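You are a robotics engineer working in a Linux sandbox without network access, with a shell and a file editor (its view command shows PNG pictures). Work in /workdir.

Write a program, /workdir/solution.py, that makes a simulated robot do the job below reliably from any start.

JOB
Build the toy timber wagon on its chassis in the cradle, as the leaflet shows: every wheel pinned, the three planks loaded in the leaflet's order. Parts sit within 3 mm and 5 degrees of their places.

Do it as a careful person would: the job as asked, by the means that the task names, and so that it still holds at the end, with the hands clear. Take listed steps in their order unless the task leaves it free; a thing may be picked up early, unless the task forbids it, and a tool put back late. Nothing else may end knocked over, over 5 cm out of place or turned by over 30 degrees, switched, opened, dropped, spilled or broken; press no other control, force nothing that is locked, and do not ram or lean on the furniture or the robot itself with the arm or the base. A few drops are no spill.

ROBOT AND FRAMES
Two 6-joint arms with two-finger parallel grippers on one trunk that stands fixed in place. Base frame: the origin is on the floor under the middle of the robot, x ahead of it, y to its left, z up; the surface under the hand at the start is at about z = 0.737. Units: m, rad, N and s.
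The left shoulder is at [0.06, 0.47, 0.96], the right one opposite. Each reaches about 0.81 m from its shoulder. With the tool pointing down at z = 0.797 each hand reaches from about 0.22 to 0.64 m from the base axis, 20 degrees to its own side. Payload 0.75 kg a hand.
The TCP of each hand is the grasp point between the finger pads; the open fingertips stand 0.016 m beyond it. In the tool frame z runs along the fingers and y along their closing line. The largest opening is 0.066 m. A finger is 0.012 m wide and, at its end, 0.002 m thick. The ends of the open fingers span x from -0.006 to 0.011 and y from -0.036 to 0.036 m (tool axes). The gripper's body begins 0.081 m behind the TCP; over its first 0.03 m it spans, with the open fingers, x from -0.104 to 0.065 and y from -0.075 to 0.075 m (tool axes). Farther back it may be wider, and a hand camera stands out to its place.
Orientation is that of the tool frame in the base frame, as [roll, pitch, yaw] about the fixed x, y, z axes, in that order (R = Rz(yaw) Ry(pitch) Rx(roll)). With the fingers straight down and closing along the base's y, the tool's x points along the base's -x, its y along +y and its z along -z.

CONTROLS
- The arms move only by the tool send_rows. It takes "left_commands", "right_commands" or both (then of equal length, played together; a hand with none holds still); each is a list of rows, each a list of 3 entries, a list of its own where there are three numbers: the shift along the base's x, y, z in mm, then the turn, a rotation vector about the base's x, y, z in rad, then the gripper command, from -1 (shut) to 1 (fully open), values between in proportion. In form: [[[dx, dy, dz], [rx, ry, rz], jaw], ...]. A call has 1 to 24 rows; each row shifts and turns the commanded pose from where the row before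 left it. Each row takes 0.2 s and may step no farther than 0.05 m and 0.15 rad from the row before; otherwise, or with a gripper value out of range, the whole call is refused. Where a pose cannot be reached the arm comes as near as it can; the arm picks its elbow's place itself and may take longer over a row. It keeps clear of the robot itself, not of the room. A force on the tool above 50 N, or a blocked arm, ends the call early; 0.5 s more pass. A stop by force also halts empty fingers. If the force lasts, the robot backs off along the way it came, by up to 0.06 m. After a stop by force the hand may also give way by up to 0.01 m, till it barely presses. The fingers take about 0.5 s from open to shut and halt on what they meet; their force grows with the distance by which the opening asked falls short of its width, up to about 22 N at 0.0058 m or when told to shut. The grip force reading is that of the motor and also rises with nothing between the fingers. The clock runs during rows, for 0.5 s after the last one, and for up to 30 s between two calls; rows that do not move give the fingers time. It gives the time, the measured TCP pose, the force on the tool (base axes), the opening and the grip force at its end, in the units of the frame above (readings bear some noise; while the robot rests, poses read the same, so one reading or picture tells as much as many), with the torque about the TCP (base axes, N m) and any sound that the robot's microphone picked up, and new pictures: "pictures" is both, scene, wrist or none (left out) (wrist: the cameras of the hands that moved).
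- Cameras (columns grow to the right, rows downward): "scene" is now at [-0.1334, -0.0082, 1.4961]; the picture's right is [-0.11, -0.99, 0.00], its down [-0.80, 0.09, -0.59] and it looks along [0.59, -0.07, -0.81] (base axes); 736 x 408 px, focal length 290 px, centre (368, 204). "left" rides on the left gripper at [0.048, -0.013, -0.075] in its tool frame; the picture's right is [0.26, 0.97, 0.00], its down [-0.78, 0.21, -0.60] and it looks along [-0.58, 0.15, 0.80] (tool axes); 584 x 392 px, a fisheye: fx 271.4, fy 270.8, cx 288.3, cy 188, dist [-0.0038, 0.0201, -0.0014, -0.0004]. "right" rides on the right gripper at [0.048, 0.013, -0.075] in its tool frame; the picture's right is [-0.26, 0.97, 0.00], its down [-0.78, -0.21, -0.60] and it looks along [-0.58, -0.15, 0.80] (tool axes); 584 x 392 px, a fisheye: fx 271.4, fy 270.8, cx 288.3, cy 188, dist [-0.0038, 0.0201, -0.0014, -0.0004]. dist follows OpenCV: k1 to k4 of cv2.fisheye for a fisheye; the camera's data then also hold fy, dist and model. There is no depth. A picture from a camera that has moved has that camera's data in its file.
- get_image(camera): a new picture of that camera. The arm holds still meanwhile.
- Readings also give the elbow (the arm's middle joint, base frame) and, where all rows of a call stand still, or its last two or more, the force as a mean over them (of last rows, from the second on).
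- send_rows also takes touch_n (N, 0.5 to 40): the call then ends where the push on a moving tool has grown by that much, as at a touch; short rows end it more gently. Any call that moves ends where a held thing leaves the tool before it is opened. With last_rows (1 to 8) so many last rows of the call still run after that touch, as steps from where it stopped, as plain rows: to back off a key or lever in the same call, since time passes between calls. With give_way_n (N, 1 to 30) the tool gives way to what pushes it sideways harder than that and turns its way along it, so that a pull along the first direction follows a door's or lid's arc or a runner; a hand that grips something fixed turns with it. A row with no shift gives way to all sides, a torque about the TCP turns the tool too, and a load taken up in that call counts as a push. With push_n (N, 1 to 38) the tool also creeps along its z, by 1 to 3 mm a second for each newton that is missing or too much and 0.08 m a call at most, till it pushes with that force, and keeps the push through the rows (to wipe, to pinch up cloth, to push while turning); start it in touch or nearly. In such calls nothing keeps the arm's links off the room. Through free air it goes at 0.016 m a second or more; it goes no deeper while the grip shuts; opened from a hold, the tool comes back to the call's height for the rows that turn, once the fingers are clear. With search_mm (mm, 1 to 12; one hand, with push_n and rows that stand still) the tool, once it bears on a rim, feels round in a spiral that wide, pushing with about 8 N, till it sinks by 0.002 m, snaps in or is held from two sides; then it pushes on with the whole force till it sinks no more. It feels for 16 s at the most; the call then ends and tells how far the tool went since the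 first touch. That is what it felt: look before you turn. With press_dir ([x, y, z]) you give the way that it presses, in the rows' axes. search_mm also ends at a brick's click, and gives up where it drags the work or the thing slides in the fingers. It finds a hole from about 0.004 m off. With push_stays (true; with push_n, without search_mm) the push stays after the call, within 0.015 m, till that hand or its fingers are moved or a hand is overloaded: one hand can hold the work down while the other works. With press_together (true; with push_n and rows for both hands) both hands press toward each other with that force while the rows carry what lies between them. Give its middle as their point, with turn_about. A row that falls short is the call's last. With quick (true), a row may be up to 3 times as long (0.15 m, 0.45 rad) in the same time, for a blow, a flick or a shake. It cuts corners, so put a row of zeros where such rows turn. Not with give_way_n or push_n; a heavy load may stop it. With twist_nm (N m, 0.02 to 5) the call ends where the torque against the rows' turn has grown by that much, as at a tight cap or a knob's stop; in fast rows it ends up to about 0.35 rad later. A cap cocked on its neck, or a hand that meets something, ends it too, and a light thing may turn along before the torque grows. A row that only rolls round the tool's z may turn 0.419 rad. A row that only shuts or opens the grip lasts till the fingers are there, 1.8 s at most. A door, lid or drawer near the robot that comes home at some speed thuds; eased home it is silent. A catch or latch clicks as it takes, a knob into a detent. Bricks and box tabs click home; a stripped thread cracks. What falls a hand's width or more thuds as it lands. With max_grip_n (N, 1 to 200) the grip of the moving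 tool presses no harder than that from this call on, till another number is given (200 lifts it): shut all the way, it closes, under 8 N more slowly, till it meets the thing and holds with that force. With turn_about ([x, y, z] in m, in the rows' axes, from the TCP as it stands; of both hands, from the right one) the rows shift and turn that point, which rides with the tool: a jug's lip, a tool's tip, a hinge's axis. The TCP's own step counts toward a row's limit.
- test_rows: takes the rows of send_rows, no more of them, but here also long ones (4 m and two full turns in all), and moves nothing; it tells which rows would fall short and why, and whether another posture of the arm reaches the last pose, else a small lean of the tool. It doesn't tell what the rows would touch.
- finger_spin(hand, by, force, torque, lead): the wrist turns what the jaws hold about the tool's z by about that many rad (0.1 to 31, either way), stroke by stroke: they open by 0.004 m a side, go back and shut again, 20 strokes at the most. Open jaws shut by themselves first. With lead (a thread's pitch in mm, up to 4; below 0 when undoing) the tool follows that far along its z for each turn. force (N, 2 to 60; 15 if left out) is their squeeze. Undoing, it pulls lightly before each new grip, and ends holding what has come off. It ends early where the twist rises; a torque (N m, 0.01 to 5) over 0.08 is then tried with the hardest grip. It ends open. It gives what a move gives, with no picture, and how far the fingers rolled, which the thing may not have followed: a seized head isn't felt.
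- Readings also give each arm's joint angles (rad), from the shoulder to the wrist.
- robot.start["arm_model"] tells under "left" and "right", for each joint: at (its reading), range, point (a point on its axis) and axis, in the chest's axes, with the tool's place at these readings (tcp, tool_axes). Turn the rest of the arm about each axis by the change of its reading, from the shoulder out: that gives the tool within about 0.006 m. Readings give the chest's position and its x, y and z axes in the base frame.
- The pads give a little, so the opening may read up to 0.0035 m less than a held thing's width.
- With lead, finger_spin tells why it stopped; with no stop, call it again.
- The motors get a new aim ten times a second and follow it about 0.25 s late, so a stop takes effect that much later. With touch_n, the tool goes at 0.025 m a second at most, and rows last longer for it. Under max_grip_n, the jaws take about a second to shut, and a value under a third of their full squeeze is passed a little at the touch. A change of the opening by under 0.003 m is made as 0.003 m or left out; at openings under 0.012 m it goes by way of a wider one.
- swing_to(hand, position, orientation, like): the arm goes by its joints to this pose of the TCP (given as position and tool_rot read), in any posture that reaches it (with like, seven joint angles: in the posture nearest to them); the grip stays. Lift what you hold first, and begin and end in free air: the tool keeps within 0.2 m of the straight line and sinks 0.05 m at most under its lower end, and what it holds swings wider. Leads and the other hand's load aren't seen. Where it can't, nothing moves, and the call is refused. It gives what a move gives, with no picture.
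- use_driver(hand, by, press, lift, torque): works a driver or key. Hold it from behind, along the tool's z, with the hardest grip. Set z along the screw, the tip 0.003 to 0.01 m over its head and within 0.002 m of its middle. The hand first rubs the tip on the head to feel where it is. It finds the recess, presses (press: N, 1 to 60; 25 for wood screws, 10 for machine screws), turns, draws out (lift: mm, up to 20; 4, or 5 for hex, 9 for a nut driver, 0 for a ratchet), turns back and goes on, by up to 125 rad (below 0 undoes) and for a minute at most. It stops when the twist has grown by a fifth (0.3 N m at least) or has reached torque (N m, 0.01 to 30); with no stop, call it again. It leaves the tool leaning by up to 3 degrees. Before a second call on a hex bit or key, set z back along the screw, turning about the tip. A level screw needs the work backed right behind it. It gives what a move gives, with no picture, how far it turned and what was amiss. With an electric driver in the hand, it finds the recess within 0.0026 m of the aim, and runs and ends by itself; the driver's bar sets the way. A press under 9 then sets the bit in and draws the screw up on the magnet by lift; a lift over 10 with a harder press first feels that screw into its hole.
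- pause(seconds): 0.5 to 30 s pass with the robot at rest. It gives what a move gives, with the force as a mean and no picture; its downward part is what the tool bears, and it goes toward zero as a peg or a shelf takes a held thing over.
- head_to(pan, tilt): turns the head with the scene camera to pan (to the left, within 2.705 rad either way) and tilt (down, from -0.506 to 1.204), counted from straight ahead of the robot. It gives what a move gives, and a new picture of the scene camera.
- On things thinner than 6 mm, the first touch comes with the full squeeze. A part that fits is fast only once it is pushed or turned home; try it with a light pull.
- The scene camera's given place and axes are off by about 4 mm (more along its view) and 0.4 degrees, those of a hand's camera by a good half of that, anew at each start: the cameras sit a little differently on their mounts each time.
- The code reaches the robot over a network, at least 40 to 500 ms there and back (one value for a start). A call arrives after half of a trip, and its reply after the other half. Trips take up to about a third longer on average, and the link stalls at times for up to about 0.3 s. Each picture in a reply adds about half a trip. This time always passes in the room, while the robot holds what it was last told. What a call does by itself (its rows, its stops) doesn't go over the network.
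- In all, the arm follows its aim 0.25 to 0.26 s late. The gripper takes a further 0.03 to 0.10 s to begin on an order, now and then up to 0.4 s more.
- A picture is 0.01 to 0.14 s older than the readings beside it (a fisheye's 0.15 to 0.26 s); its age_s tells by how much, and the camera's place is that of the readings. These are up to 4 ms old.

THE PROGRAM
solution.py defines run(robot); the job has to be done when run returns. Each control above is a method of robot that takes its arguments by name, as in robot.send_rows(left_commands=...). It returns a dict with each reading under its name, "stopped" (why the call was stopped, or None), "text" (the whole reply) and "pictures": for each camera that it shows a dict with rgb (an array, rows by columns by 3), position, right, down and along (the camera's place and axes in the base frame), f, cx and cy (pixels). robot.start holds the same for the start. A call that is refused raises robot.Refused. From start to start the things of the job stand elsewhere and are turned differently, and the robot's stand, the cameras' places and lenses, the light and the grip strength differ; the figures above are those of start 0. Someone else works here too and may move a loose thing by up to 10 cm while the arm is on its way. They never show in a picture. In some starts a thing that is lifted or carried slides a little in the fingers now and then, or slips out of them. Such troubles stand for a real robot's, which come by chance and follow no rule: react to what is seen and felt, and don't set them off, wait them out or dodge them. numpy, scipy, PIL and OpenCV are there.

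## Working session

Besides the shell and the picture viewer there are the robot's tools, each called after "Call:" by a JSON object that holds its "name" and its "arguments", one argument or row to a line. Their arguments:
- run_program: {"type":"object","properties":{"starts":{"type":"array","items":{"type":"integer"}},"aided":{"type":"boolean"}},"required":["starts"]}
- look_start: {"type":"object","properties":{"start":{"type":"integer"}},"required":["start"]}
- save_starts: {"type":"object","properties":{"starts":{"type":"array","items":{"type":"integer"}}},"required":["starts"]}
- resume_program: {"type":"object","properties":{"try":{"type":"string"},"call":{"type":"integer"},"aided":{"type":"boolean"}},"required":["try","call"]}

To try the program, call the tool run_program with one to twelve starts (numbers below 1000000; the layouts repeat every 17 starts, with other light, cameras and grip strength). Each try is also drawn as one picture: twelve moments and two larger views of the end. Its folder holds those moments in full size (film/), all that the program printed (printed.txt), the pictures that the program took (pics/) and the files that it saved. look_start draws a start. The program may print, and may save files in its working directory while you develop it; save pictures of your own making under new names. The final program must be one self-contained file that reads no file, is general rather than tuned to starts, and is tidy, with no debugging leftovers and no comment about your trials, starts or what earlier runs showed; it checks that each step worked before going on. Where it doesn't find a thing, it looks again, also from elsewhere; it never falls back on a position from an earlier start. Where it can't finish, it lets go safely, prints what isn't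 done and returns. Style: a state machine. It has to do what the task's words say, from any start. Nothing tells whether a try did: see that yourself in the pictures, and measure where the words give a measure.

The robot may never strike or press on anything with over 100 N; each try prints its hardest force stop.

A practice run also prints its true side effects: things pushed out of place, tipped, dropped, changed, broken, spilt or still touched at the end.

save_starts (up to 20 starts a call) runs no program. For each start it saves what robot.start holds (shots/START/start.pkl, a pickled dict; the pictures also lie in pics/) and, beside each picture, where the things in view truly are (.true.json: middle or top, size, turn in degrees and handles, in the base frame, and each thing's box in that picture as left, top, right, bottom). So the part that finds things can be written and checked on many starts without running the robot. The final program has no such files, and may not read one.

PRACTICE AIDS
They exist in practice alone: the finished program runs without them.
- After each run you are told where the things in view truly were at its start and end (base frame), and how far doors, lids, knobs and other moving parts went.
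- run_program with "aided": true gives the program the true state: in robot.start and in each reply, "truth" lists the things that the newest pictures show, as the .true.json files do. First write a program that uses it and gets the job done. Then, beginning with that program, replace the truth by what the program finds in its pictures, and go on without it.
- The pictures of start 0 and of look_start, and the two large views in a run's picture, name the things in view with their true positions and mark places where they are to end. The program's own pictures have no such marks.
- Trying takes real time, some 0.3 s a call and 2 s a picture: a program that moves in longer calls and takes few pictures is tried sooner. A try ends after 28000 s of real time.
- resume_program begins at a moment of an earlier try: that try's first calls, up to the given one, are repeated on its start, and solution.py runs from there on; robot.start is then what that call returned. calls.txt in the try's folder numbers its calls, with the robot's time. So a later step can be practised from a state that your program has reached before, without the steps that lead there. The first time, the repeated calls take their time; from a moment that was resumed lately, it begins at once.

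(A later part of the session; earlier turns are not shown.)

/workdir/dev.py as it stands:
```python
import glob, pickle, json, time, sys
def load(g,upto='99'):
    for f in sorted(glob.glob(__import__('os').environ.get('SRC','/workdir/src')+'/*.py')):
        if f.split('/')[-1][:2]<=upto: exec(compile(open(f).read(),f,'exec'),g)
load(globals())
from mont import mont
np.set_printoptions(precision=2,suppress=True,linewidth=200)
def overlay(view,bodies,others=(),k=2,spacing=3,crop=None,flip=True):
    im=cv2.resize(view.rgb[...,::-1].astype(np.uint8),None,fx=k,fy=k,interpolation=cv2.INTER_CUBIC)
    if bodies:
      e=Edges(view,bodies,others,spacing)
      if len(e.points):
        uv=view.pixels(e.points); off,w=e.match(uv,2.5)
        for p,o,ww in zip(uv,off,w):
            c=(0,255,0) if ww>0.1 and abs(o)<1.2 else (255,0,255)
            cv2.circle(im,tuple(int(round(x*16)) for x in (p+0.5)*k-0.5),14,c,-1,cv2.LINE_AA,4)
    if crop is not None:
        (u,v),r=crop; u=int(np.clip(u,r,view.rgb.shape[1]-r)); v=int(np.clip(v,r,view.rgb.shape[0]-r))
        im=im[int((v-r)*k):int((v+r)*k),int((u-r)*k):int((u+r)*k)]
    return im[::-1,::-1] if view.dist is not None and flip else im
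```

```bash
cd /workdir && cat src/75_handle.py
```

```text
# ---------------------------------------------------------------- handling a part

def sight(arm, part, shift, twist):
    """Looks at a part that lies near the hand and corrects its pose."""
    if not confirm(arm.site, [look(arm, part)], part, shift, twist):
        part.lose(part.pose)
        raise Setback(f"the {part.name} is not where it was")


def watch(arm, creep=0.01):
    """Looks where the hand is, and whether the part has slid in it."""
    if arm.gap < 1:
        raise Setback(f"the {arm.held.name} has slipped out")
    view = look(arm)
    fit = find_slide(arm, view, creep)
    if fit.found < 0.45 and fit.missing > 8:
        raise Setback(f"the {arm.held.name} does not show in the fingers")
    arm.in_hand, arm.watched_at = inv(arm.tool) @ fit.motion @ arm.load, arm.tool
    return view


def find_slide(arm, view, creep):
    """Fits the held part. Mostly it stays put or sinks a little, so anything else has to show very clearly."""
    bare = copy.copy(view)
    bare.riders = view.riders[:1]

    def fit(aside, down, turned=0, tool=arm.tool):
        pads = arm.tool @ pose(FINGERTIP - 6 * Z, rot(np.arctan2(tool[2, 0], tool[2, 2]) * Y))
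        spread = (aside, min(aside, 0.4), down, min(aside, 1), 2.5 * aside, min(aside, 1))
        trial = Fit([bare], [arm.held.moved(arm.load)], arm.site.scene(), pads, spread, 2.5, swell=0.3)
        trial.twist[4] = turned * DEG
        return (trial.search(250) if down > 1 else trial).refine((3, 2))

    def better(trial, margin):
        across, _, beyond = (apply(inv(arm.tool) @ trial.motion @ arm.load, arm.held.kind.hull) - FINGERTIP).T
        between_pads = ((abs(across) < 9) & (beyond < -1)).any()
        gain = trial.count - trial.missing - best.count + best.missing
        return trial if between_pads and gain > margin * (best.count + best.missing + 50) else best

    best = fit(creep, creep)
    for tool in (arm.watched_at, arm.tool):
        best = better(fit(0.6 + 2 * creep, 3, tool=tool), 0.13)
    for slide in ((3, 3), (7, 7), (7, 7, 30), (7, 7, -30), (7, 7, 60), (7, 7, -60), (14, 14)):
        if best.found < 0.65 and best.missing > 8:
            best = better(fit(*slide), 0.25)
    return best


def go_by_wagon(arm, view):
    """Takes the hand's place from the wagon alone."""
    track_wagon(arm.site, [view])
    wagon = arm.site.wagon()
    fit = Fit([view], wagon, arm.site.scene(*wagon), arm.tool, (2, 1.5, 1.5, 0.3, 0.3, 0.3), 3).search(200)
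    if fit.refine((3, 2)).found > 0.5 and fit.count > 35:
        view.pose = inv(fit.motion) @ view.pose
        arm.seen_at(view.pose @ inv(arm.mount))
    return view


def backed(tool, height):
    """The tool drawn upward in the plane of its pads."""
    return pose(unit(Z - tool[2, 1] * tool[:3, 1]) * height) @ tool


def take_hold(part, hold):
    """Closes the fingers on a part.

    One on the board's edge rolls off at a jolt, so the fingertips stay above the board and the outer one comes first.
    """
    def poised():
        return backed(pose(hold.way_in + care) @ part.pose @ grip.pose, max(sunk - hold.way_in[2], 0))

    arm, grip, part.pose = hold.arm, hold.grip, hold.place
    sunk = part.hull[:, 2].max() - apply(part.pose @ grip.pose, FINGERTIP)[2] + 3
    closing, inward = (part.pose @ grip.pose)[:3, 1], arm.site.inward(part)
    care = 2 * (closing * (closing @ inward) + norm(inward) * Z)
    arm.jaw, play = hold.opening + 3 * abs(closing @ inward), (hold.opening - grip.width) / 2
    arm.travel(pose(18 * Z) @ poised())
    sight(arm, part, 6, 12)
    arm.reach(poised(), (5, 0.5 * play, 5))
    sight(arm, part, 2, 4)
    if hold.way_in.any() and part.kind.apart(part.pose, hold.place) > 3.5:
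        raise Setback(f"the {part.name} lies otherwise than it seemed")
    arm.reach(pose(care) @ part.pose @ grip.pose, (3, 0.7 * play, 2), free=False)
    seen = (inv(arm.tool) @ part.pose @ grip.pose)[:3, 3] * (1, 0, 1)
    arm.grip(0)
    if not max(grip.closed.width - 5, 1) < arm.gap < grip.width + 3:
        part.fumbles += 1
        if part.fumbles > 1 and arm.gap < 1:
            part.lose(part.pose)
        let_go(arm, hold.opening, hold.way_in)
        raise Setback(f"the fingers did not close on the {part.name}")
    arm.held, arm.in_hand, arm.watched_at = part, pose(seen) @ inv(grip.closed.pose), arm.tool
    part.pose, part.fumbles = None, 0


def let_go(arm, opening, way=ORIGIN):
    """Opens the fingers and draws them off what they held, upward unless a way is given."""
    if arm.held:
        arm.held.pose, arm.held = arm.load, None
    arm.grip(opening)
    arm.move(pose(way) @ arm.tool if way.any() else backed(arm.tool, 32), pace=4, free=False)


def lift_out(hold, relief):
    """Brings the held part into free air. One that is caught on something is put back."""
    arm, part = hold.arm, hold.arm.held
    stops = [arm.tool, pose(hold.way_out + Z) @ arm.tool] if hold.way_out.any() else [arm.tool]
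    sunk = -relief.above(apply(stops[-1] @ arm.in_hand, part.kind.hull))[:, 3].min()
    stops.append(pose(max(25, sunk + 5) * Z) @ stops[-1])
    for passed, stop in enumerate(stops[1:]):
        with contextlib.suppress(Blocked):
            arm.move(stop, pace=5, free=False)
        if norm((stop - arm.tool)[:3, 3]) > 15:
            arm.move(*stops[passed::-1], pace=5, free=False)
            let_go(arm, hold.opening, hold.way_in)
            raise Blocked(f"the {part.name} is caught on something")


def put_down(hold):
    arm, part = hold.arm, hold.arm.held
    arm.travel(pose(30 * Z) @ hold.place @ inv(arm.in_hand))
    for height in (13, -0.5):
        watch(arm)
        arm.move(pose(height * Z) @ hold.place @ inv(arm.in_hand), pace=4, free=height > 0)
    let_go(arm, hold.opening)
    part.pose = hold.place
    sight(arm, part, 5, 12)


def check_seat(site, views, seat, part):
    """Sees how a part sits in its seat. Gives how far it is from home: endless if it is gone, nan if it is hidden."""
    def fit_at(height):
        guess = site.home(seat) @ pose(height * Z)
        pivot = guess @ pose(min(seat.depth / 2 - seat.kind.half[2], 0) * Z)
        return Fit(views, [part.moved(guess)], site.scene(part), pivot, spread, 2.5).search(250).refine((3, 2))

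    spread = (0.2, 0.2, 3, 2, 2, 0.1) if seat.kind.round else (seat.kind.half[0] / 16, 1, 2, 0.5, 0.5, 1)
    highest = np.clip(site.offset(seat, part.pose)[1], 0, seat.depth)
    fit = max(map(fit_at, np.arange(0, highest + 2, 5)), key=lambda trial: trial.count - trial.missing)
    if fit.count < 12 and fit.missing < 20:
        return np.nan
    if fit.found < 0.5 or fit.support(np.eye(3)[np.argmax(spread)]) < 0.35:
        return np.inf
    part.pose = fit.motion @ fit.bodies[0].pose
    return max(site.offset(seat, part.pose))


def leeway(site, seat):
    """How far from home a part is left alone. A wheel has to leave room for its pin, which then keeps it in place."""
    free, covered = (1.7, 5) if "wheel" in seat.name else (2.6, 3.1)
    return covered if site.covering(seat) else free


def surely_home(site, seat, miss):
    return miss < leeway(site, seat) - 0.7


def view_seats(site, arms, seats):
    """Looks at filled seats, from more sides while in doubt. Those whose part is not home count as empty again."""
    views, misses = {seat: [] for seat in seats}, dict.fromkeys(seats, np.nan)
    for lean, arm in itertools.product((0, 20, -20), arms):
        doubtful = [seat for seat in seats
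                    if seat.place[1, 3] * arm.sign > -40 and not surely_home(site, seat, misses[seat])]
        if doubtful:
            middle = np.mean([seat.part.pose[:3, 3] for seat in doubtful], 0)
            for view in look_at([arm], middle + 30 * arm.sign * Y, 210, lean):
                go_by_wagon(arm, view)
                for seat in doubtful:
                    views[seat].append(view)
                    misses[seat] = check_seat(site, views[seat], seat, seat.part)
    for seat, miss in reversed(misses.items()):
        if leeway(site, seat) < miss < np.inf:
            seat.part.unseat()
        elif miss == np.inf and not site.covering(seat):
            seat.part.lose(seat.part.pose)


class Fitting:
    """Guides the part in a hand into its seat."""

    def __init__(self, seat, hold):
        self.seat, self.arm, self.site, self.opening = seat, hold.arm, hold.arm.site, hold.opening
        self.turned = inv(self.site.home(seat)) @ seat.kind.aligned(self.site.home(seat), hold.place)

    def tool(self, height, aside=ORIGIN):
        return self.site.home(self.seat) @ pose(height * Z + aside) @ self.turned @ inv(self.arm.in_hand)

    def measure(self):
        go_by_wagon(self.arm, watch(self.arm))
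        return self.site.offset(self.seat, self.arm.load)

    def wriggle(self, start, end, circle, force=0, aim=ORIGIN):
        """Moves the part along its seat's axis, circling a little, so that it finds its way and does not jam."""
        steps = np.linspace(0, 1, int(abs(start - end) / 2.5) + (10 if circle else 3))[1:]
        goals = [self.tool(start + (end - start) * t, aim + circle * np.sin(np.pi * t) ** 0.5 * (rot(1.1 * i * Z) @ X))
                 for i, t in enumerate(steps)]
        self.arm.move(*goals, free=False, push=-force * self.site.home(self.seat)[:3, 2])

    def approach(self):
        self.arm.travel(pose(22 * Z) @ self.tool(self.seat.depth + 6))
        self.measure()

    def entered(self):
        return self.site.entered(self.seat, self.arm.load, 2.5 if self.seat.kind.round else 4)

    def enter(self, circle, nearer):
        """Lines the part up and lets its nose feel for the hole. Tells whether it went in.

        The camera judges distance worst, so the aim may be taken a little nearer to it or farther.
        """
        depth, lead = self.seat.depth, self.seat.chamfer + 4
        aim = nearer * unit((inv(self.site.home(self.seat)) @ self.tool(depth) @ self.arm.mount)[:3, 3] * (1, 1, 0))
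        self.arm.reach(self.tool(depth + 3, aim), (1.8, 1.3, 1.8))
        self.wriggle(depth + 1, depth - lead, circle, aim=aim)
        aside, height = self.measure()
        if aside < 1.5 and not self.entered():
            self.wriggle(height - 2, height - 7, 1, aim=aim)
            self.measure()
        return self.entered()

    def drive_home(self):
        """Pushes ever harder, but sideways less than would slide the board. Gives the way that is left to go."""
        height = self.site.offset(self.seat, self.arm.load)[1]
        for force, circle in ((1, 0), (3, 0.7), (6, 1), (10, 1.3)):
            self.wriggle(height, 0, circle, min(force, 4 + 6 * self.site.home(self.seat)[2, 2]))
            height = self.measure()[1]
            if height < 1.1:
                break
        return height

    def hover(self):
        """Centres a plank just over its place, where the fingertips cannot drag the one below. Gives its height."""
        for tolerance in np.linspace(0.8, 1.5, 8):
            self.arm.reach(self.tool(3), (0.7, 0.7, 1.2))
            aside, height = self.measure()
            if aside < tolerance and 1 < height < 4.2:
                break
        return height

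    def withdraw(self):
        height = self.site.offset(self.seat, self.arm.load)[1]
        if height < self.seat.depth + 3:
            way = self.site.home(self.seat)[:3, 2] * (self.seat.depth + 5 - height)
            self.arm.move(pose(way) @ self.arm.tool, pace=3, free=False)
```

```bash
cd /workdir && grep -n "stop\|force\|left the" runs/036_start200/calls.txt | head -20; ls runs/036_start200/pics | head -8; ls runs/036_start200/film; cat t51.py | head -60
```

```text
000_left.json
000_left.png
000_right.json
000_right.png
000_scene.json
000_scene.png
003_scene.json
003_scene.png
00_0s.png
01_42s.png
02_107s.png
03_174s.png
04_247s.png
05_389s.png
06_548s.png
07_839s.png
08_984s.png
09_1152s.png
10_1422s.png
11_1649s.png
from dev import *
def clean_site(a,b,z):
    a,b=np.array(a,float),np.array(b,float); s=norm(a-b)/410; d=a-b
    return Site(level((*((a+b)/2),z-37.8*s),np.arctan2(d[1],d[0])-np.pi/2),s)
def clean_view(site,f,gap=66):
    p=json.load(open(f+'.json')); p['rgb']=cv2.imread(f+'.png')[...,::-1]; v=View(p); k=1 if 'left' in f else -1
    mount=pose((48,-13*k,-75),Rotation.from_matrix(np.array([[.26*k,.97,0],[-.78,.21*k,-.6],[-.58,.15*k,.8]]).T).as_matrix())
    v.riders=[Body("hand", finger_solids(gap, grow=0.8) + palm_solids(gap), inv(mount))]
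    best=None
    for i in range(4):
        v.pose=inv(site.frame)@v.told
        fit=locate(site,v,v.pose@inv(mount),((12,4),(4,1.5),(2,.7)))
        if not best or fit.found>best[0]: best=fit.found,v.pose
        if best[0]>.75: break
    v.pose=best[1]; v.found=best[0]; return v
if __name__=='__main__':
    site=clean_site((456,262),(557,-121),787); V={n:clean_view(site,'data/logs/028_start162/pics/%d_right'%n) for n in (159,161,174,176,216,218)}
    print([v.found for v in V.values()],site.scale); pickle.dump({n:v.pose for n,v in V.items()},open('/tmp/v162.pkl','wb'))
    c=apply(inv(site.frame),(351,-107,744)); print(c); kind=site.parts[-1].kind; ims=[]
    for a,b in ((159,161),(174,176),(216,218)):
        F=Finder(site,kind,[V[a],V[b]]); q,P=F.identify(c-8*Y)
        pl,fit=settle(site,[V[a],V[b]],kind,P,(2,2,.5,.1,.1,8))
        print('%.2f'%q,P[:3,3],P[:3,2],'found %.2f count %d cover %.2f hover %.1f'%(fit.found,fit.count,F.cover(F.stains,pl[None])[0],F.hover(pl[None])[0]),np.array(list(map(fit.support,pl[:3,:3].T))))
        ims+=[overlay(v,[Part(kind,P)],site.scene(),k=4,crop=(v.pixels(c),50)) for v in (V[a],V[b])]
    mont(ims,cols=3,k=1)
```

```bash
cd /workdir && cat src/50_arm.py
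```

```text
# ---------------------------------------------------------------- moving an arm

@functools.cache
def hand_skin(side, gap):
    """Points all over the left (1) or right (-1) hand, in the tool frame."""
    return np.vstack([solid.skin((15, 25, 4)) for solid in finger_solids(gap)]
                     + [solid.skin((15, 15, 15)) for solid in palm_solids(gap) + housing_solids(-side)])


class Arm:
    """One arm: where its hand is in the work frame, what it holds, and how it is moved.

    The joints are soft: to move, each has to be led by its sag and by its friction.
    """
    GIVE = 1e-3 / np.array([80, 240, 220, 70, 115, 25])
    WEIGHTS = (3.7, 5.2, 3.1)
    FRICTION, LOAD_FRICTION = np.array([4.9, 2.8, 5.4, 1.9, 1.2, 2.9]) * 1e-3, np.array([0, 0.52, 0.16, 0, 0.2, 0])

    def __init__(self, robot, side, site):
        self.robot, self.side, self.site, self.sign = robot, side, site, 1 if side == "left" else -1
        self.chain = Chain(robot.start["arm_model"][side], robot.start["chest position"])
        self.offsets, self.fix, self.trim = np.zeros(6), np.zeros(6), np.zeros(3)
        self.jaw = WIDEST
        self.held = self.in_hand = self.watched_at = self.other = None
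        self.parked = np.array([0.15 * self.sign, -0.25, 1.85, 0, 1.45, 0])
        self.note(robot.start)
        self.command, self.anchored = self.chain.forward(self.q), False
        self.mount = inv(self.command) @ View(robot.start["pictures"][side]).told

    def note(self, reply):
        self.reply, self.q = reply, self.chain.read(reply, self.side)
        self.gap = reply[self.side + "_finger_gap"] * 1000
        force = reply.get(self.side + "_mean force") or reply[self.side + "_ft_force"]
        self.force = np.array(force) @ self.site.frame[:3, :3]

    @property
    def tool(self):
        return self.tool_at(self.q)

    @property
    def load(self):
        """The pose of the part in the hand."""
        return self.tool @ self.in_hand

    def tool_at(self, q):
        T = inv(self.site.frame) @ self.chain.forward(q + self.offsets)
        T[..., :3, 3], T[..., :3, :3] = T[..., :3, 3] + self.fix[:3], rot(self.fix[3:]) @ T[..., :3, :3]
        return T

    def seen_at(self, tool):
        """Takes note of where the tool was seen to be. More than the arm can be off means that the board has slid."""
        def error():
            self.fix = np.zeros(6)
            return np.r_[(tool - self.tool)[:3, 3], rotvec(tool[:3, :3] @ self.tool[:3, :3].T)]

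        limit = np.array([2, 2, np.inf, np.inf, np.inf, 0.7 * DEG])
        slide = error() - np.clip(error(), -limit, limit)
        self.site.frame = self.site.frame @ inv(pose(slide[:3]) @ about(self.tool[:3, 3], rot(slide[3:])))
        self.fix = error()

    def joints_for(self, tool):
        """The joint readings at which the tool has these poses, and the reach left to spare."""
        T = tool.copy()
        T[..., :3, 3], T[..., :3, :3] = T[..., :3, 3] - self.fix[:3], rot(-self.fix[3:]) @ T[..., :3, :3]
        q, spare = self.chain.inverse(self.site.frame @ T)
        q = q - self.offsets
        return q, np.minimum(spare, self.chain.spare(q))

    def strain(self, tool):
        """How awkward these tool poses are for the arm; endless where it cannot work in them."""
        q, spare = self.joints_for(tool)
        wrist = self.chain.links(q)[2] - self.chain.shoulder
        room = np.minimum(q - self.chain.low, self.chain.high - q)
        return (2 * ramp(spare, 75, 10) + ramp(q[..., 4], 0.65, 0.28) + ramp(q[..., 4], 1.5, 1.95)
                + ramp(room[..., [3, 5]].min(-1), 0.7, 0.25) + ramp(room[..., 1], 0.15, 0.03)
                + ramp(norm(wrist[..., :2]), 230, 150) + 0.02 * (q[..., 3] ** 2 + q[..., 5] ** 2))

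    def burden(self, q):
        """The sag of each joint under the arm's weight, and the lead that overcomes its friction."""
        sag = self.GIVE * sum(weight * self.chain.jacobian(q, link)[2] for link, weight in enumerate(self.WEIGHTS))
        return sag, self.FRICTION + self.LOAD_FRICTION * abs(sag)

    def aim(self, q):
        """The commanded pose that holds the joints at some angles."""
        return self.chain.forward(q + self.burden(q)[0])

    def rows(self, path, pushes):
        """Rows that lead the joints along a path, pressing with a force (N, in the work frame) at each point."""
        sag, friction = self.burden(self.q)
        slack = np.clip((self.chain.inverse(pose(-self.trim) @ self.command)[0] - self.q - sag) / friction, -1, 1)
        commands = []
        for last, q, push in zip([self.q, *path], path, pushes):
            (sag, friction), slack = self.burden(q), np.clip(slack + (q - last) / 0.0015, -1, 1)
            torque = self.chain.jacobian(q)[:3].T @ self.site.frame[:3, :3] @ push
            commands.append(q + sag + slack * friction + self.GIVE * torque)
        rows = []
        for goal in pose(self.trim) @ self.chain.forward(np.array(commands)):
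            twist = rotvec(goal[:3, :3] @ self.command[:3, :3].T)
            count = int(max(norm((goal - self.command)[:3, 3]) / 49, norm(twist) / 0.147)) + 1
            for left in range(count, 0, -1):
                shift, step = np.round((goal - self.command)[:3, 3] / left, 1), np.round(twist / count, 4)
                self.command = pose(self.command[:3, 3] + shift, rot(step) @ self.command[:3, :3])
                rows.append([shift.tolist(), step.tolist(), self.jaw / WIDEST * 2 - 1])
        return rows

    def still(self, count):
        return [[[0, 0, 0], [0, 0, 0], self.jaw / WIDEST * 2 - 1]] * count

    def follow(self, path, free=True, push=ORIGIN):
        """Moves along a joint path and then presses. What a free move misses by is partly made up for in the next."""
        shares = np.linspace(0, 1, int(norm(push) / 3 + 1.9))[1:]
        pushes = np.outer(np.r_[np.zeros(len(path)), shares], push)
        play({self: self.rows([*path] + [path[-1]] * len(shares), pushes) + self.still(1)})
        miss = (self.chain.forward(path[-1]) - self.chain.forward(self.q))[:3, 3]
        self.anchored &= not free or norm(miss) < 12
        if free and self.anchored and norm(miss) < 8:
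            self.trim = np.clip(0.9 * self.trim + 0.35 * miss, -5, 5)

    def straight(self, goals, pace):
        """A joint path that takes the tool straight from goal to goal, by some mm a row."""
        poses, here = [], self.tool
        for goal in goals:
            n = int(max(norm(goal[:3, 3] - here[:3, 3]), 150 * norm(rotvec(inv(here) @ goal))) / pace) + 1
            poses += [blend(here, goal, (i + 1) / n) for i in range(n)]
            here = goal
        path, spare = self.joints_for(np.array(poses))
        if spare.min() < 1 or abs(np.diff(np.vstack([self.q, path]), axis=0)).max() > 0.6:
            raise Setback(f"the {self.side} arm cannot go straight there")
        return path

    def move(self, *goals, pace=8, free=True, push=ORIGIN):
        self.follow(self.straight(goals, pace), free, push)

    def reach(self, goal, tolerance, free=True):
        """Moves to a pose, and again while it misses by more than the tolerance along the tool's axes."""
        for _ in range(3):
            self.move(goal, pace=5, free=free)
            if (abs((inv(self.tool) @ goal)[:3, 3]) < tolerance).all():
                break

    def raised(self, q, lift):
        """Joints that put the TCP higher. A stretched arm lets the hand lean, so that it never runs out of reach."""
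        steps = int(lift / 10) + 1
        for _ in range(steps):
            J = self.chain.jacobian(q) * np.repeat([1, 15 * np.clip(q[2] - 1, 0, 2)], 3)[:, None]
            q = q + np.linalg.solve(J.T @ J + 100 * np.eye(6), J[2] * lift / steps)
        return q

    def flyover(self, way):
        """The least lift that takes the hand and its load over everything along a joint path, or else the best."""
        points = hand_skin(self.sign, round(max(self.gap, self.jaw)))
        if self.held:
            points = np.vstack([points, apply(self.in_hand, self.held.kind.hull)])
        relief, room = Relief(self.site.scene(), 4, (16,)), {}
        for lift in range(0, 240, 15):
            path = np.array([self.raised(q, lift) for q in way])
            room[lift] = relief.above(apply(self.tool_at(path), points)).min()
            if room[lift] > 10:
                break
        return max(room, key=room.get)

    def travel(self, goal, alone=True):
        """Goes to a tool pose by the joints, over everything that is in the way. The other arm makes room first."""
        if alone:
            self.other.rest()
        self.fix = np.zeros(6)
        target = self.joints_for(goal)[0]
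        steps = norm((target - self.q) * (17, 15, 11, 8, 9, 8)) * (1.3 if self.held else 1)
        way = self.q + np.outer(ease(int(steps) + 3), target - self.q)
        lift = self.flyover(way)
        heights, over = np.linspace(0, lift, lift // 25 + 2)[:-1], [self.raised(q, lift) for q in way]
        self.follow([self.raised(self.q, height) for height in heights[1:]] + over)
        if not self.anchored:
            self.command = self.aim(self.q)
            self.swing(self.aim(over[-1]))
        if lift:
            self.follow([self.raised(target, height) for height in heights[::-1]])

    def grip(self, opening, **options):
        self.jaw = float(np.clip(opening, 0, WIDEST))
        play({self: self.still(4)}, **options)

    def rest(self):
        """Takes the arm out of the way."""
        if abs(self.q - self.parked).max() > 0.15:
            self.travel(self.tool_at(self.parked), alone=False)

    def swing(self, goal):
        """Goes to a pose in the base frame. This makes the commanded pose known, which the rows only add to."""
        like = np.insert(self.chain.inverse(goal)[0] * self.chain.signs, 2, 0)
        with contextlib.suppress(self.robot.Refused):
            self.note(self.robot.swing_to(hand=self.side, position=(goal[:3, 3] / 1000).tolist(), like=like.tolist(),
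                                          orientation=Rotation.from_matrix(goal[:3, :3]).as_euler("xyz").tolist()))
            self.command, self.anchored = goal, True

    def picture(self):
        view = View(self.robot.get_image(camera=self.side)["pictures"][self.side])
        view.pose = self.tool @ self.mount
        view.riders = [Body("hand", finger_solids(self.gap, grow=0.3) + palm_solids(self.gap), inv(self.mount))]
        if self.held:
            view.riders.append(self.held.moved(inv(self.mount) @ self.in_hand))
        return view


def ease(count):
    return (1 - np.cos(np.linspace(0, np.pi, count))) / 2


def play(rows, **options):
    """Sends rows to one arm or to both."""
    count = max(map(len, rows.values()))
    rows = {arm: own + arm.still(count - len(own)) for arm, own in rows.items()}
    for part in np.array_split(np.arange(count), -(-count // 24)):
        commands = {arm.side + "_commands": [own[i] for i in part] for arm, own in rows.items()}
        reply = next(iter(rows)).robot.send_rows(**commands, **options)
        for arm in rows:
            arm.note(reply)
            if reply["stopped"]:
                arm.command = arm.aim(arm.q)
                arm.anchored = arm.other.anchored = False
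        if reply["stopped"]:
            raise (Setback if "left the tool" in reply["stopped"] else Blocked)(reply["stopped"])
```

```bash
cd /workdir && cat mont.py; ls runs/036_start200/pics/*right.png | sed 's/.*\///; s/_right.png//' | tr '\n' ' '; awk '$2>780 && $2<1100' runs/036_start200/calls.txt | awk '{printf "%s:%s:%s ", $1,$2,substr($4,1,1)}'
```

```text
import cv2,sys,numpy as np
def mont(ims,out='v/a.png',cols=2,k=1.6,labels=None):
    o=[]
    for i,a in enumerate(ims):
        a=cv2.resize(np.ascontiguousarray(a),None,fx=k,fy=k,interpolation=cv2.INTER_CUBIC if k>=1 else cv2.INTER_AREA)
        if labels: cv2.putText(a,str(labels[i]),(5,18),0,0.55,(0,255,255),2)
        o.append(a)
    h=max(a.shape[0] for a in o); w=max(a.shape[1] for a in o)
    o=[np.pad(a,((0,h-a.shape[0]),(0,w-a.shape[1]),(0,0))) for a in o]
    while len(o)%cols: o.append(o[0]*0)
    cv2.imwrite(out,np.vstack([np.hstack(o[i:i+cols]) for i in range(0,len(o),cols)]))
if __name__=='__main__':
    cols=int(sys.argv[1]);k=float(sys.argv[2]);fs=sys.argv[3:]
    mont([cv2.imread(f) if 'scene' in f or 'film' in f else cv2.imread(f)[::-1,::-1] for f in fs],cols=cols,k=k,labels=[f.split('/')[-1] for f in fs])
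000 006 008 011 015 018 020 052 054 058 060 079 082 086 092 094 112 128 130 133 135 138 140 145 148 150 155 158 160 164 169 173 176 179 230 232 236 241 244 246 248 251 369 372 374 378 384 387 389 392 396 400 402 407 411 414 416 418 421 456 460 471 475 497 499 501 503 512 515 520 524 526 530 634 637 639 643 648 651 653 656 660 662 666 670 673 675 678 681 683 685 689 693 696 698 701 705 707 711 715 718 721 724 761 796 830 839 843 845 860 372:780.1:s 373:780.1:g 374:782.2:s 375:784.6:s 376:784.7:g 377:793.4:s 378:796.6:s 379:801.8:s 380:801.9:g 381:806.3:s 382:807.5:s 383:807.5:g 384:809.3:s 385:809.4:g 386:811.0:s 387:812.0:s 388:812.9:s 389:814.5:s 390:816.5:s 391:816.6:g 392:822.1:s 393:827.3:s 394:828.5:s 395:828.5:g 396:830.9:s 397:834.0:s 398:834.1:g 399:837.1:s 400:837.2:g 401:839.5:s 402:841.9:s 403:841.9:g 404:849.5:s 405:853.5:s 406:854.5:s 407:860.0:s 408:861.1:s 409:861.2:g 410:863.0:s 411:864.6:s 412:866.1:s 413:866.2:g 414:868.4:s 415:870.4:s 416:872.4:s 417:874.4:s 418:876.8:s 419:879.2:s 420:885.9:s 421:886.7:s 422:887.9:s 423:887.9:g 424:890.1:s 425:891.5:s 426:892.9:s 427:893.0:g 428:895.0:s 429:896.7:s 430:898.5:s 431:899.4:s 432:901.0:s 433:903.4:s 434:908.7:s 435:909.5:s 436:910.5:s 437:914.5:s 438:915.3:s 439:915.4:g 440:919.0:s 441:919.0:g 442:923.4:s 443:923.5:g 444:927.2:s 445:930.4:s 446:934.1:s 447:937.2:s 448:937.3:g 449:941.5:s 450:941.6:g 451:944.4:s 452:944.5:g 453:948.6:s 454:948.7:g 455:952.6:s 456:955.8:s 457:961.1:s 458:961.1:g 459:968.8:s 460:972.1:s 461:975.0:s 462:976.2:s 463:976.3:g 464:978.0:s 465:979.0:s 466:979.1:g 467:980.7:s 468:982.2:s 469:984.2:s 470:984.3:g 471:989.2:s 472:993.8:s 473:995.4:s 474:995.4:g 475:997.3:s 476:997.3:g 477:999.3:s 478:1001.3:s 479:1003.7:s 480:1003.8:g 481:1009.0:s 482:1012.9:s 483:1013.9:s 484:1019.2:s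 485:1019.2:g 486:1023.3:s 487:1024.3:s 488:1024.4:g 489:1026.2:s 490:1026.2:g 491:1027.8:s 492:1029.4:s 493:1031.4:s 494:1031.4:g 495:1034.0:s 496:1035.6:s 497:1038.0:s 498:1041.8:s 499:1042.5:s 500:1042.6:g 501:1046.9:s 502:1047.0:g 503:1050.4:s 504:1050.5:g 505:1054.6:s 506:1054.7:g 507:1058.6:s 508:1061.6:s 509:1062.6:s 510:1062.6:g 511:1064.5:s 512:1064.5:g 513:1065.9:s 514:1066.9:s 515:1067.9:s 516:1069.5:s 517:1071.5:s 518:1071.6:g 519:1076.2:s 520:1080.4:s 521:1084.6:s 522:1085.6:s 523:1085.7:g 524:1088.1:s 525:1091.3:s 526:1091.3:g 527:1094.1:s 528:1094.2:g 529:1096.3:s 530:1098.7:s 531:1098.7:g 
```

```bash
cd /workdir && P=runs/036_start200/pics; python mont.py 5 0.62 $(for n in 369 372 374 378 384 387 389 392 396 400 402 407 411 414 416 418 421 456 460 471 475 497 499 501 503 512 515 520 524 526; do echo $P/${n}_right.png; done)
```

```text
(no output)
```

View /workdir/v/a.png

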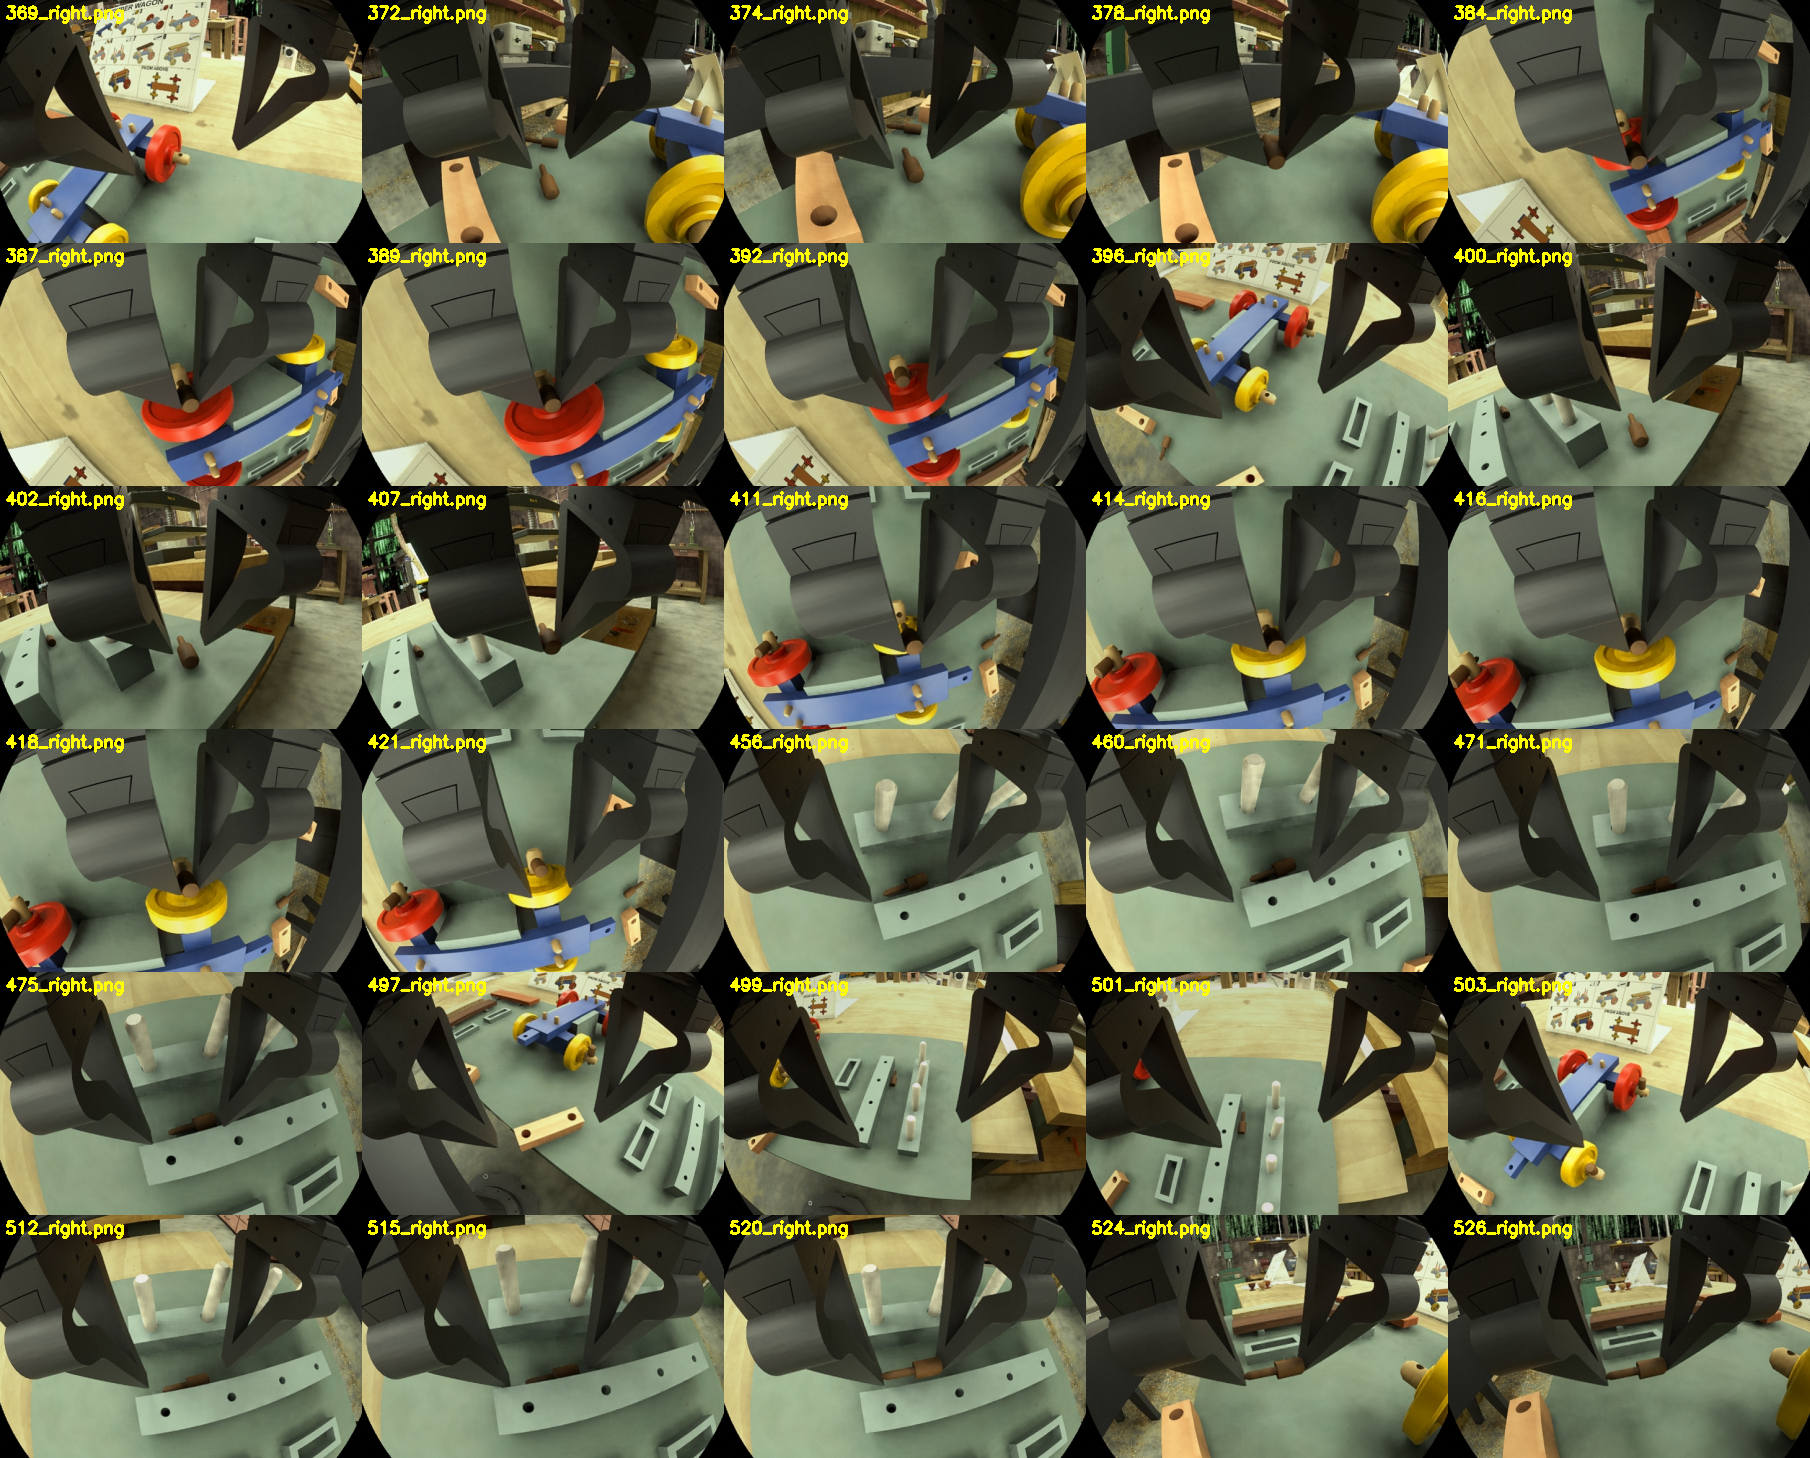

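```bash
cd /workdir && ls data/logs | tr '\n' ' '; echo; ls runs/035_start187 | head -20; cat ev.sh; cat mk.sh; ls exp; cat pm.sh
```

```text
013_start14 013_start15 013_start6 014_start0 014_start1 014_start13 014_start14 014_start2 014_start5 014_start8 015_start10 015_start16 015_start18 015_start21 015_start22 015_start25 015_start26 015_start28 015_start3 015_start30 015_start31 015_start7 017_start16 017_start18 017_start22 017_start28 017_start30 017_start34 017_start36 017_start40 017_start46 017_start49 018_start51 018_start52 018_start53 018_start54 018_start55 018_start56 018_start57 018_start58 019_start110 019_start111 019_start112 019_start113 019_start114 019_start115 019_start116 019_start117 019_start118 019_start119 026_start111 026_start112 026_start43 026_start60 026_start77 027_start120 027_start121 027_start122 027_start123 027_start124 027_start125 027_start126 027_start128 027_start129 027_start145 028_start130 028_start131 028_start132 028_start133 028_start134 028_start135 028_start136 028_start137 028_start144 028_start162 032_start145 032_start162 032_start1709 032_start1726 032_start1743 032_start1785 032_start1786 032_start1803 032_start1837 032_start1853 033_start170 033_start171 033_start172 033_start173 033_start174 033_start175 033_start176 033_start177 033_start178 033_start179 035_start180 035_start181 035_start182 035_start183 035_start184 035_start185 035_start186 035_start187 035_start188 035_start189 
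calls.txt
ck0065.pkl
ck0084.pkl
ck0125.pkl
ck0144.pkl
ck0168.pkl
ck0190.pkl
ck0216.pkl
ck0223.pkl
ck0229.pkl
ck0253.pkl
ck0279.pkl
ck0298.pkl
ck0323.pkl
ck0344.pkl
ck0352.pkl
ck0362.pkl
ck0388.pkl
ck0409.pkl
ck0430.pkl
#!/bin/bash
# ev.sh dir [from to]: compact events
d=$1; [ -d $d ] || d=/workdir/runs/$1; [ -d $d ] || d=/tmp/fake/$1
awk -v a=${2:-0} -v b=${3:-99999} '$1>=a && $1<=b' $d/dev.txt | grep -E 'SETBACK|!!|-> |== (search|lay_down|look_around|inspect|close|draw_near)|Error' | sed -E 's/toolz.*//; s/cpu .*//; s/\{.*//; s/\.[0-9]*//g; s/  */ /g; s/\[ /[/g; s/ \]/]/g; s/## SETBACK/##/; s/ risk 0//; s/ open.*//; s/linchpin/pin/g; s/ cost / c/; s/ grip / g/; s/ right/ R/g; s/ left/ L/g' | cut -c1-${W:-110}
#!/bin/bash
# mk.sh [extra python lines...] : dev build
cd /workdir; cat src/*.py exp/hooks.py > solution.py; for l in "$@"; do echo "$l" >> solution.py; done; python3 -c "compile(open('solution.py').read(),'s','exec')"
base.py
cave.py
drops.py
e2.py
e3.py
e4.py
e5.py
e6.py
hooks.py
#!/bin/bash
# pm.sh run cols k n...
r=$1; c=$2; k=$3; shift 3; F=""; for n in "$@"; do F="$F $(ls /workdir/data/logs/$r/pics/$(printf %03d $n)_*.png)"; done; cd /workdir; python3 mont.py $c $k $F
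```

```bash
cd /workdir && cat src/45_site.py src/60_survey.py
```

```text
# ---------------------------------------------------------------- what is known of the workplace

class Setback(Exception):
    """A step did not work out."""


class Blocked(Setback):
    """An arm was held up by something."""


class Site:
    """The jig's place in the base frame, and everything on and around it in the work frame."""

    def __init__(self, frame, scale):
        self.set_up(frame, scale)

    def set_up(self, frame, scale):
        self.frame, self.first_frame, self.scale = frame, frame, scale
        self.jig, self.chassis = Body("jig", jig_solids(scale), pose()), Body("chassis", chassis_solids(scale), pose())
        self.seats, self.parts = kit(scale)

    def room(self):
        base = inv(self.frame)
        return [Body("room", room_solids(self.scale), base @ self.first_frame), Body("stand", stand_solids(), base)]

    def known(self, *but):
        return [b for b in [self.jig, self.chassis] + self.parts if b.pose is not None and b not in but]

    def scene(self, *but):
        return self.known(*but) + self.room()

    def wagon(self):
        return [self.chassis] + [seat.part for seat in self.seats if seat.part]

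    def loose(self, kind=None):
        return [part for part in self.parts if part.pose is not None and not part.seat and kind in (None, part.kind)]

    def lost(self, kind=None):
        return [part for part in self.parts if part.pose is None and kind in (None, part.kind)]

    def empty(self, kind=None):
        return [seat for seat in self.seats if not seat.part and kind in (None, seat.kind)]

    def covering(self, seat):
        return [other.part for other in self.seats if other.part and other.covers(seat)]

    def home(self, seat):
        return self.chassis.pose @ seat.place

    def offset(self, seat, place):
        """How far the nose of a part at some place is beside a seat's axis, and how far it still has to go."""
        kind, home = seat.kind, self.home(seat)
        noses = np.array([(k * 0.5 * kind.half[0] * (not kind.round), 0, -kind.half[2]) for k in (1, -1)])
        moves = apply(inv(home) @ kind.aligned(place, home), noses) - noses
        return norm(moves[:, :2]).max(), moves[:, 2].mean()

    def entered(self, seat, place, play=6):
        aside, height = self.offset(seat, place)
        return aside < play and -4 < height < seat.depth - seat.chamfer - 1.2

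    def begun(self, part):
        return any(self.entered(seat, part.pose) for seat in self.empty(part.kind))

    def inward(self, part):
        """The direction away from the board's edge, if a round part lies on the very edge. Else it has no length."""
        edges = [(sign * (part.pose[:3, 3] @ axis - edge * self.scale), sign * axis)
                 for axis, span in ((X, BOARD_X), (Y, BOARD_Y)) for sign, edge in zip((1, -1), span)]
        inside, direction = min(edges, key=first)
        return direction * (part.kind.round and inside < 8 and not part.on_bench())

    def under_wagon(self, part):
        low = part.hull[:, 2].max() < 32 and not self.begun(part)
        return low and Relief(self.wagon(), 2, (2,)).above(part.hull).min() < 0


class Relief:
    """A height map of the workplace, which tells how near points come to the bodies in it."""
    CORNER, SPAN = np.array([-520, -660]), np.array([860, 1320])

    def __init__(self, bodies, cell=1, radii=(0, 1, 2, 3, 5, 8, 12, 17)):
        self.cell, self.size = cell, self.SPAN // cell
        height = np.full(self.size, -100, np.float32)
        for body in bodies:
            for solid in body.solids:
                eye = apply(body.pose, solid.centre) + 1e5 * Z
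                start = apply(inv(body.pose), eye)
                rim = self.cells(apply(body.pose, np.vstack([points for points, _ in solid.outline(start, 3)])))
                (i0, j0), (i1, j1) = rim.min(0), rim.max(0) + 1
                for strip in (slice(i, min(i + 32, i1)) for i in range(i0, i1, 32)):
                    grid = np.moveaxis(np.mgrid[strip, j0:j1, 0:1], 0, -1).reshape(-1, 3) * cell + (*self.CORNER, 0)
                    rays = unit(grid - eye)
                    top = eye[2] + rays[:, 2] * solid.hit(start, rays @ body.pose[:3, :3])[0]
                    height[strip, j0:j1] = np.maximum(height[strip, j0:j1], top.reshape(-1, j1 - j0))
        self.layers = np.zeros((*self.size, len(radii)), np.float16)
        for layer, more in enumerate(np.diff((0,) + radii) // cell):
            height = cv2.dilate(height, cv2.getStructuringElement(cv2.MORPH_ELLIPSE, (2 * more + 1,) * 2))
            self.layers[..., layer] = height
        self.beside = np.float32(np.add(radii, (0,) + radii[:-1]) / 2)

    def cells(self, points):
        return np.clip(np.rint((points[..., :2] - self.CORNER) / self.cell).astype(int), 0, self.size - 1)

    def above(self, points):
        """How high the points lie over everything within each of the radii."""
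        cells = self.cells(points)
        return points[..., 2:].astype(np.float32) - self.layers[cells[..., 0], cells[..., 1]]

    def clearance(self, points):
        return np.sqrt((np.maximum(self.above(points), 0) ** 2 + self.beside ** 2).min(-1))


# ---------------------------------------------------------------- finding the jig and calibrating the arms

BOARD_LEVEL, USUAL_SCALE = 749, 0.965


def rough_site(view):
    """The jig as the scene camera shows it, or None. The blue chassis gives the first guess."""
    base_pose, tint = view.told, view.soft(1.5)
    view.pose = base_pose
    ground = view.on_level(np.moveaxis(np.indices(tint.shape[:2])[::-1], 0, -1), BOARD_LEVEL + 55)
    near = (abs(ground[..., 0] - 520) < 330) & (abs(ground[..., 1]) < 450)
    blue = tint[..., 2] - tint[..., 1]
    count, _, stats, centres = cv2.connectedComponentsWithStats(np.uint8(near & (blue > 0.5 * (blue * near).max())))
    best = None
    for blob in 1 + np.argsort(-stats[1:, cv2.CC_STAT_AREA])[:2]:
        view.pose = base_pose
        middle = view.on_level(centres[blob], BOARD_LEVEL + 55)
        for yaw in range(-24, 25, 8):
            site = Site(pose(middle) @ turn(Z, yaw) @ pose((-18, 0, -55)), USUAL_SCALE)
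            view.pose = inv(site.frame) @ base_pose
            for spread in ((12, 8, 15, 0.2, 0.2, 5), (6, 3, 10, 0.2, 0.2, 1)):
                fit = Fit([view], site.known(), site.room(), pose(), spread, 3).search().refine((3, 2))
                view.pose = inv(fit.motion) @ view.pose
            if fit.found > 0.45 and (best is None or fit.score > best[0]):
                best = fit.score, base_pose @ inv(view.pose)
        if best:
            eye, frame = base_pose[:3, 3], best[1]
            stretch = (BOARD_LEVEL - eye[2]) / (frame[2, 3] - eye[2])
            return Site(level(eye + (frame[:3, 3] - eye) * stretch, heading(frame)), USUAL_SCALE * stretch)
    return None


def heading(T):
    return np.arctan2(T[1, 0], T[0, 0])


def level(point, yaw):
    return pose(point, rot(yaw * Z))


def locate(site, view, pivot, spreads, *but):
    """Corrects the pose of a view by the known things in it."""
    for shift, tilt in spreads:
        fit = Fit([view], site.known(*but), site.room() + [b for b in but if b.pose is not None], pivot,
                  [shift] * 3 + [tilt] * 3).search().refine()
        view.pose = inv(fit.motion) @ view.pose
    return fit


def viewpoint(arm, target, distance, tilt=0, lean=0, roll=0):
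    """The cost and the pose of a hand whose camera has the target between the open fingertips."""
    way, scene = target - apply(inv(arm.site.frame), arm.chain.shoulder), arm.site.scene()
    eye, ahead = arm.mount[:3, 3], unit(FINGERTIP - arm.mount[:3, 3])
    changes = np.array(list(itertools.product(range(-40, 80, 5), (1, 0.5, 0), (0, 45, 100))))
    facing = level(target, np.arctan2(way[1], way[0]))
    poses = np.array([facing @ turn(Y, 180 - tilt - more) @ turn(X, lean * share) @ turn(Z, roll * share)
                      @ pose(-eye - ahead * (distance + back)) for more, share, back in changes])
    room = Relief(scene, 4, (16,)).above(apply(poses, hand_skin(arm.sign, WIDEST))).min((1, 2))
    cost = arm.strain(poses) + (changes[:, 0] / 40) ** 2 + 1 - changes[:, 1] + changes[:, 2] / 50 + ramp(room, 35, 10)
    return cost.min(), poses[cost.argmin()]


def measure_mount(arm, views):
    """Where the camera sits on the hand, from the outline of the fingers."""
    wide = (-3000, 3000)
    backdrop = palm_solids(arm.gap) + box("board", wide, wide, (200, 210)) + box("board", (-300, -290), wide, wide)
    fingers, copies = Body("fingers", finger_solids(arm.gap, "finger"), pose()), [copy.copy(view) for view in views]
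    for view in copies:
        view.pose, view.riders = arm.mount, []
    fit = Fit(copies, [fingers], [Body("backdrop", backdrop, pose())], arm.mount, (2, 2, 2, 0.25, 0.25, 0.25), 2)
    return inv(fit.motion) @ arm.mount if fit.search().refine((4, 2, 2)).found > 0.3 else arm.mount


def calibrate(site, arms, sightings, rough):
    """The jig's pose and scale and the joints' offsets that best explain where the hand cameras were seen."""
    def misses(x):
        out = [(x - guess) / spread]
        for arm, q, camera in sightings:
            seen = level(x[:3], x[3]) @ pose(camera[:3, 3] * x[4], camera[:3, :3]) @ inv(arm.mount)
            told = arm.chain.forward(q + x[5:].reshape(2, 6)[arms.index(arm)])
            out.append(to_twist(inv(told) @ seen) / np.repeat([1.3, 0.3 * DEG], 3))
        return np.concatenate(out)

    guess = np.r_[rough[:3, 3], heading(rough), USUAL_SCALE, np.zeros(12)]
    spread = np.r_[20, 20, 20, 2 * DEG, 0.04, np.tile((0.7, 1, 1.5, 2.5, 2.5, 2.5), 2) * DEG]
    result = least_squares(misses, guess, x_scale=spread, loss="soft_l1", f_scale=2)
    site.set_up(level(result.x[:3], result.x[3]), result.x[4])
    for arm, offsets in zip(arms, result.x[5:].reshape(2, 6)):
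        arm.offsets = offsets


def survey(site, arms):
    """Tours the jig with both hand cameras, calibrates on the way, and gives the views."""
    stops = (((-20, 130), 380, -10, 0, 0), ((-120, 50), 290, 5, 20, 30), ((70, 170), 290, 0, -20, -35),
             ((50, 360), 300, -20, 10, 20), ((-110, 330), 300, -25, -15, -25), ((-60, 220), 240, 15, 25, -10))
    sightings, views, rough = [], [], site.frame
    for arm in arms:
        for (x, y), distance, tilt, lean, roll in stops:
            cost, goal = viewpoint(arm, x * X + y * arm.sign * Y, distance, tilt, lean * arm.sign, roll * arm.sign)
            if cost == np.inf:
                continue
            arm.travel(goal)
            view = arm.picture()
            guess = view.pose
            for first in ((7, 3), (12, 5), (20, 7)):
                view.pose = guess
                fit = locate(site, view, arm.tool, (first, (4, 1.5)))
                if fit.found > 0.5 and fit.count > 60:
                    sightings.append((arm, arm.q, pose(view.pose[:3, 3] / site.scale, view.pose[:3, :3])))
                    views.append(view)
                    calibrate(site, arms, sightings, rough)
                    break
        own = [view for view, sighting in zip(views, sightings) if sighting[0] is arm]
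        if len(own) < 3:
            raise Setback(f"the {arm.side} hand's camera did not find the jig")
        arm.mount = measure_mount(arm, own)
    calibrate(site, arms, sightings, rough)
    for view, (_, _, camera) in zip(views, sightings):
        view.pose = pose(camera[:3, 3] * site.scale, camera[:3, :3])
    return views
```

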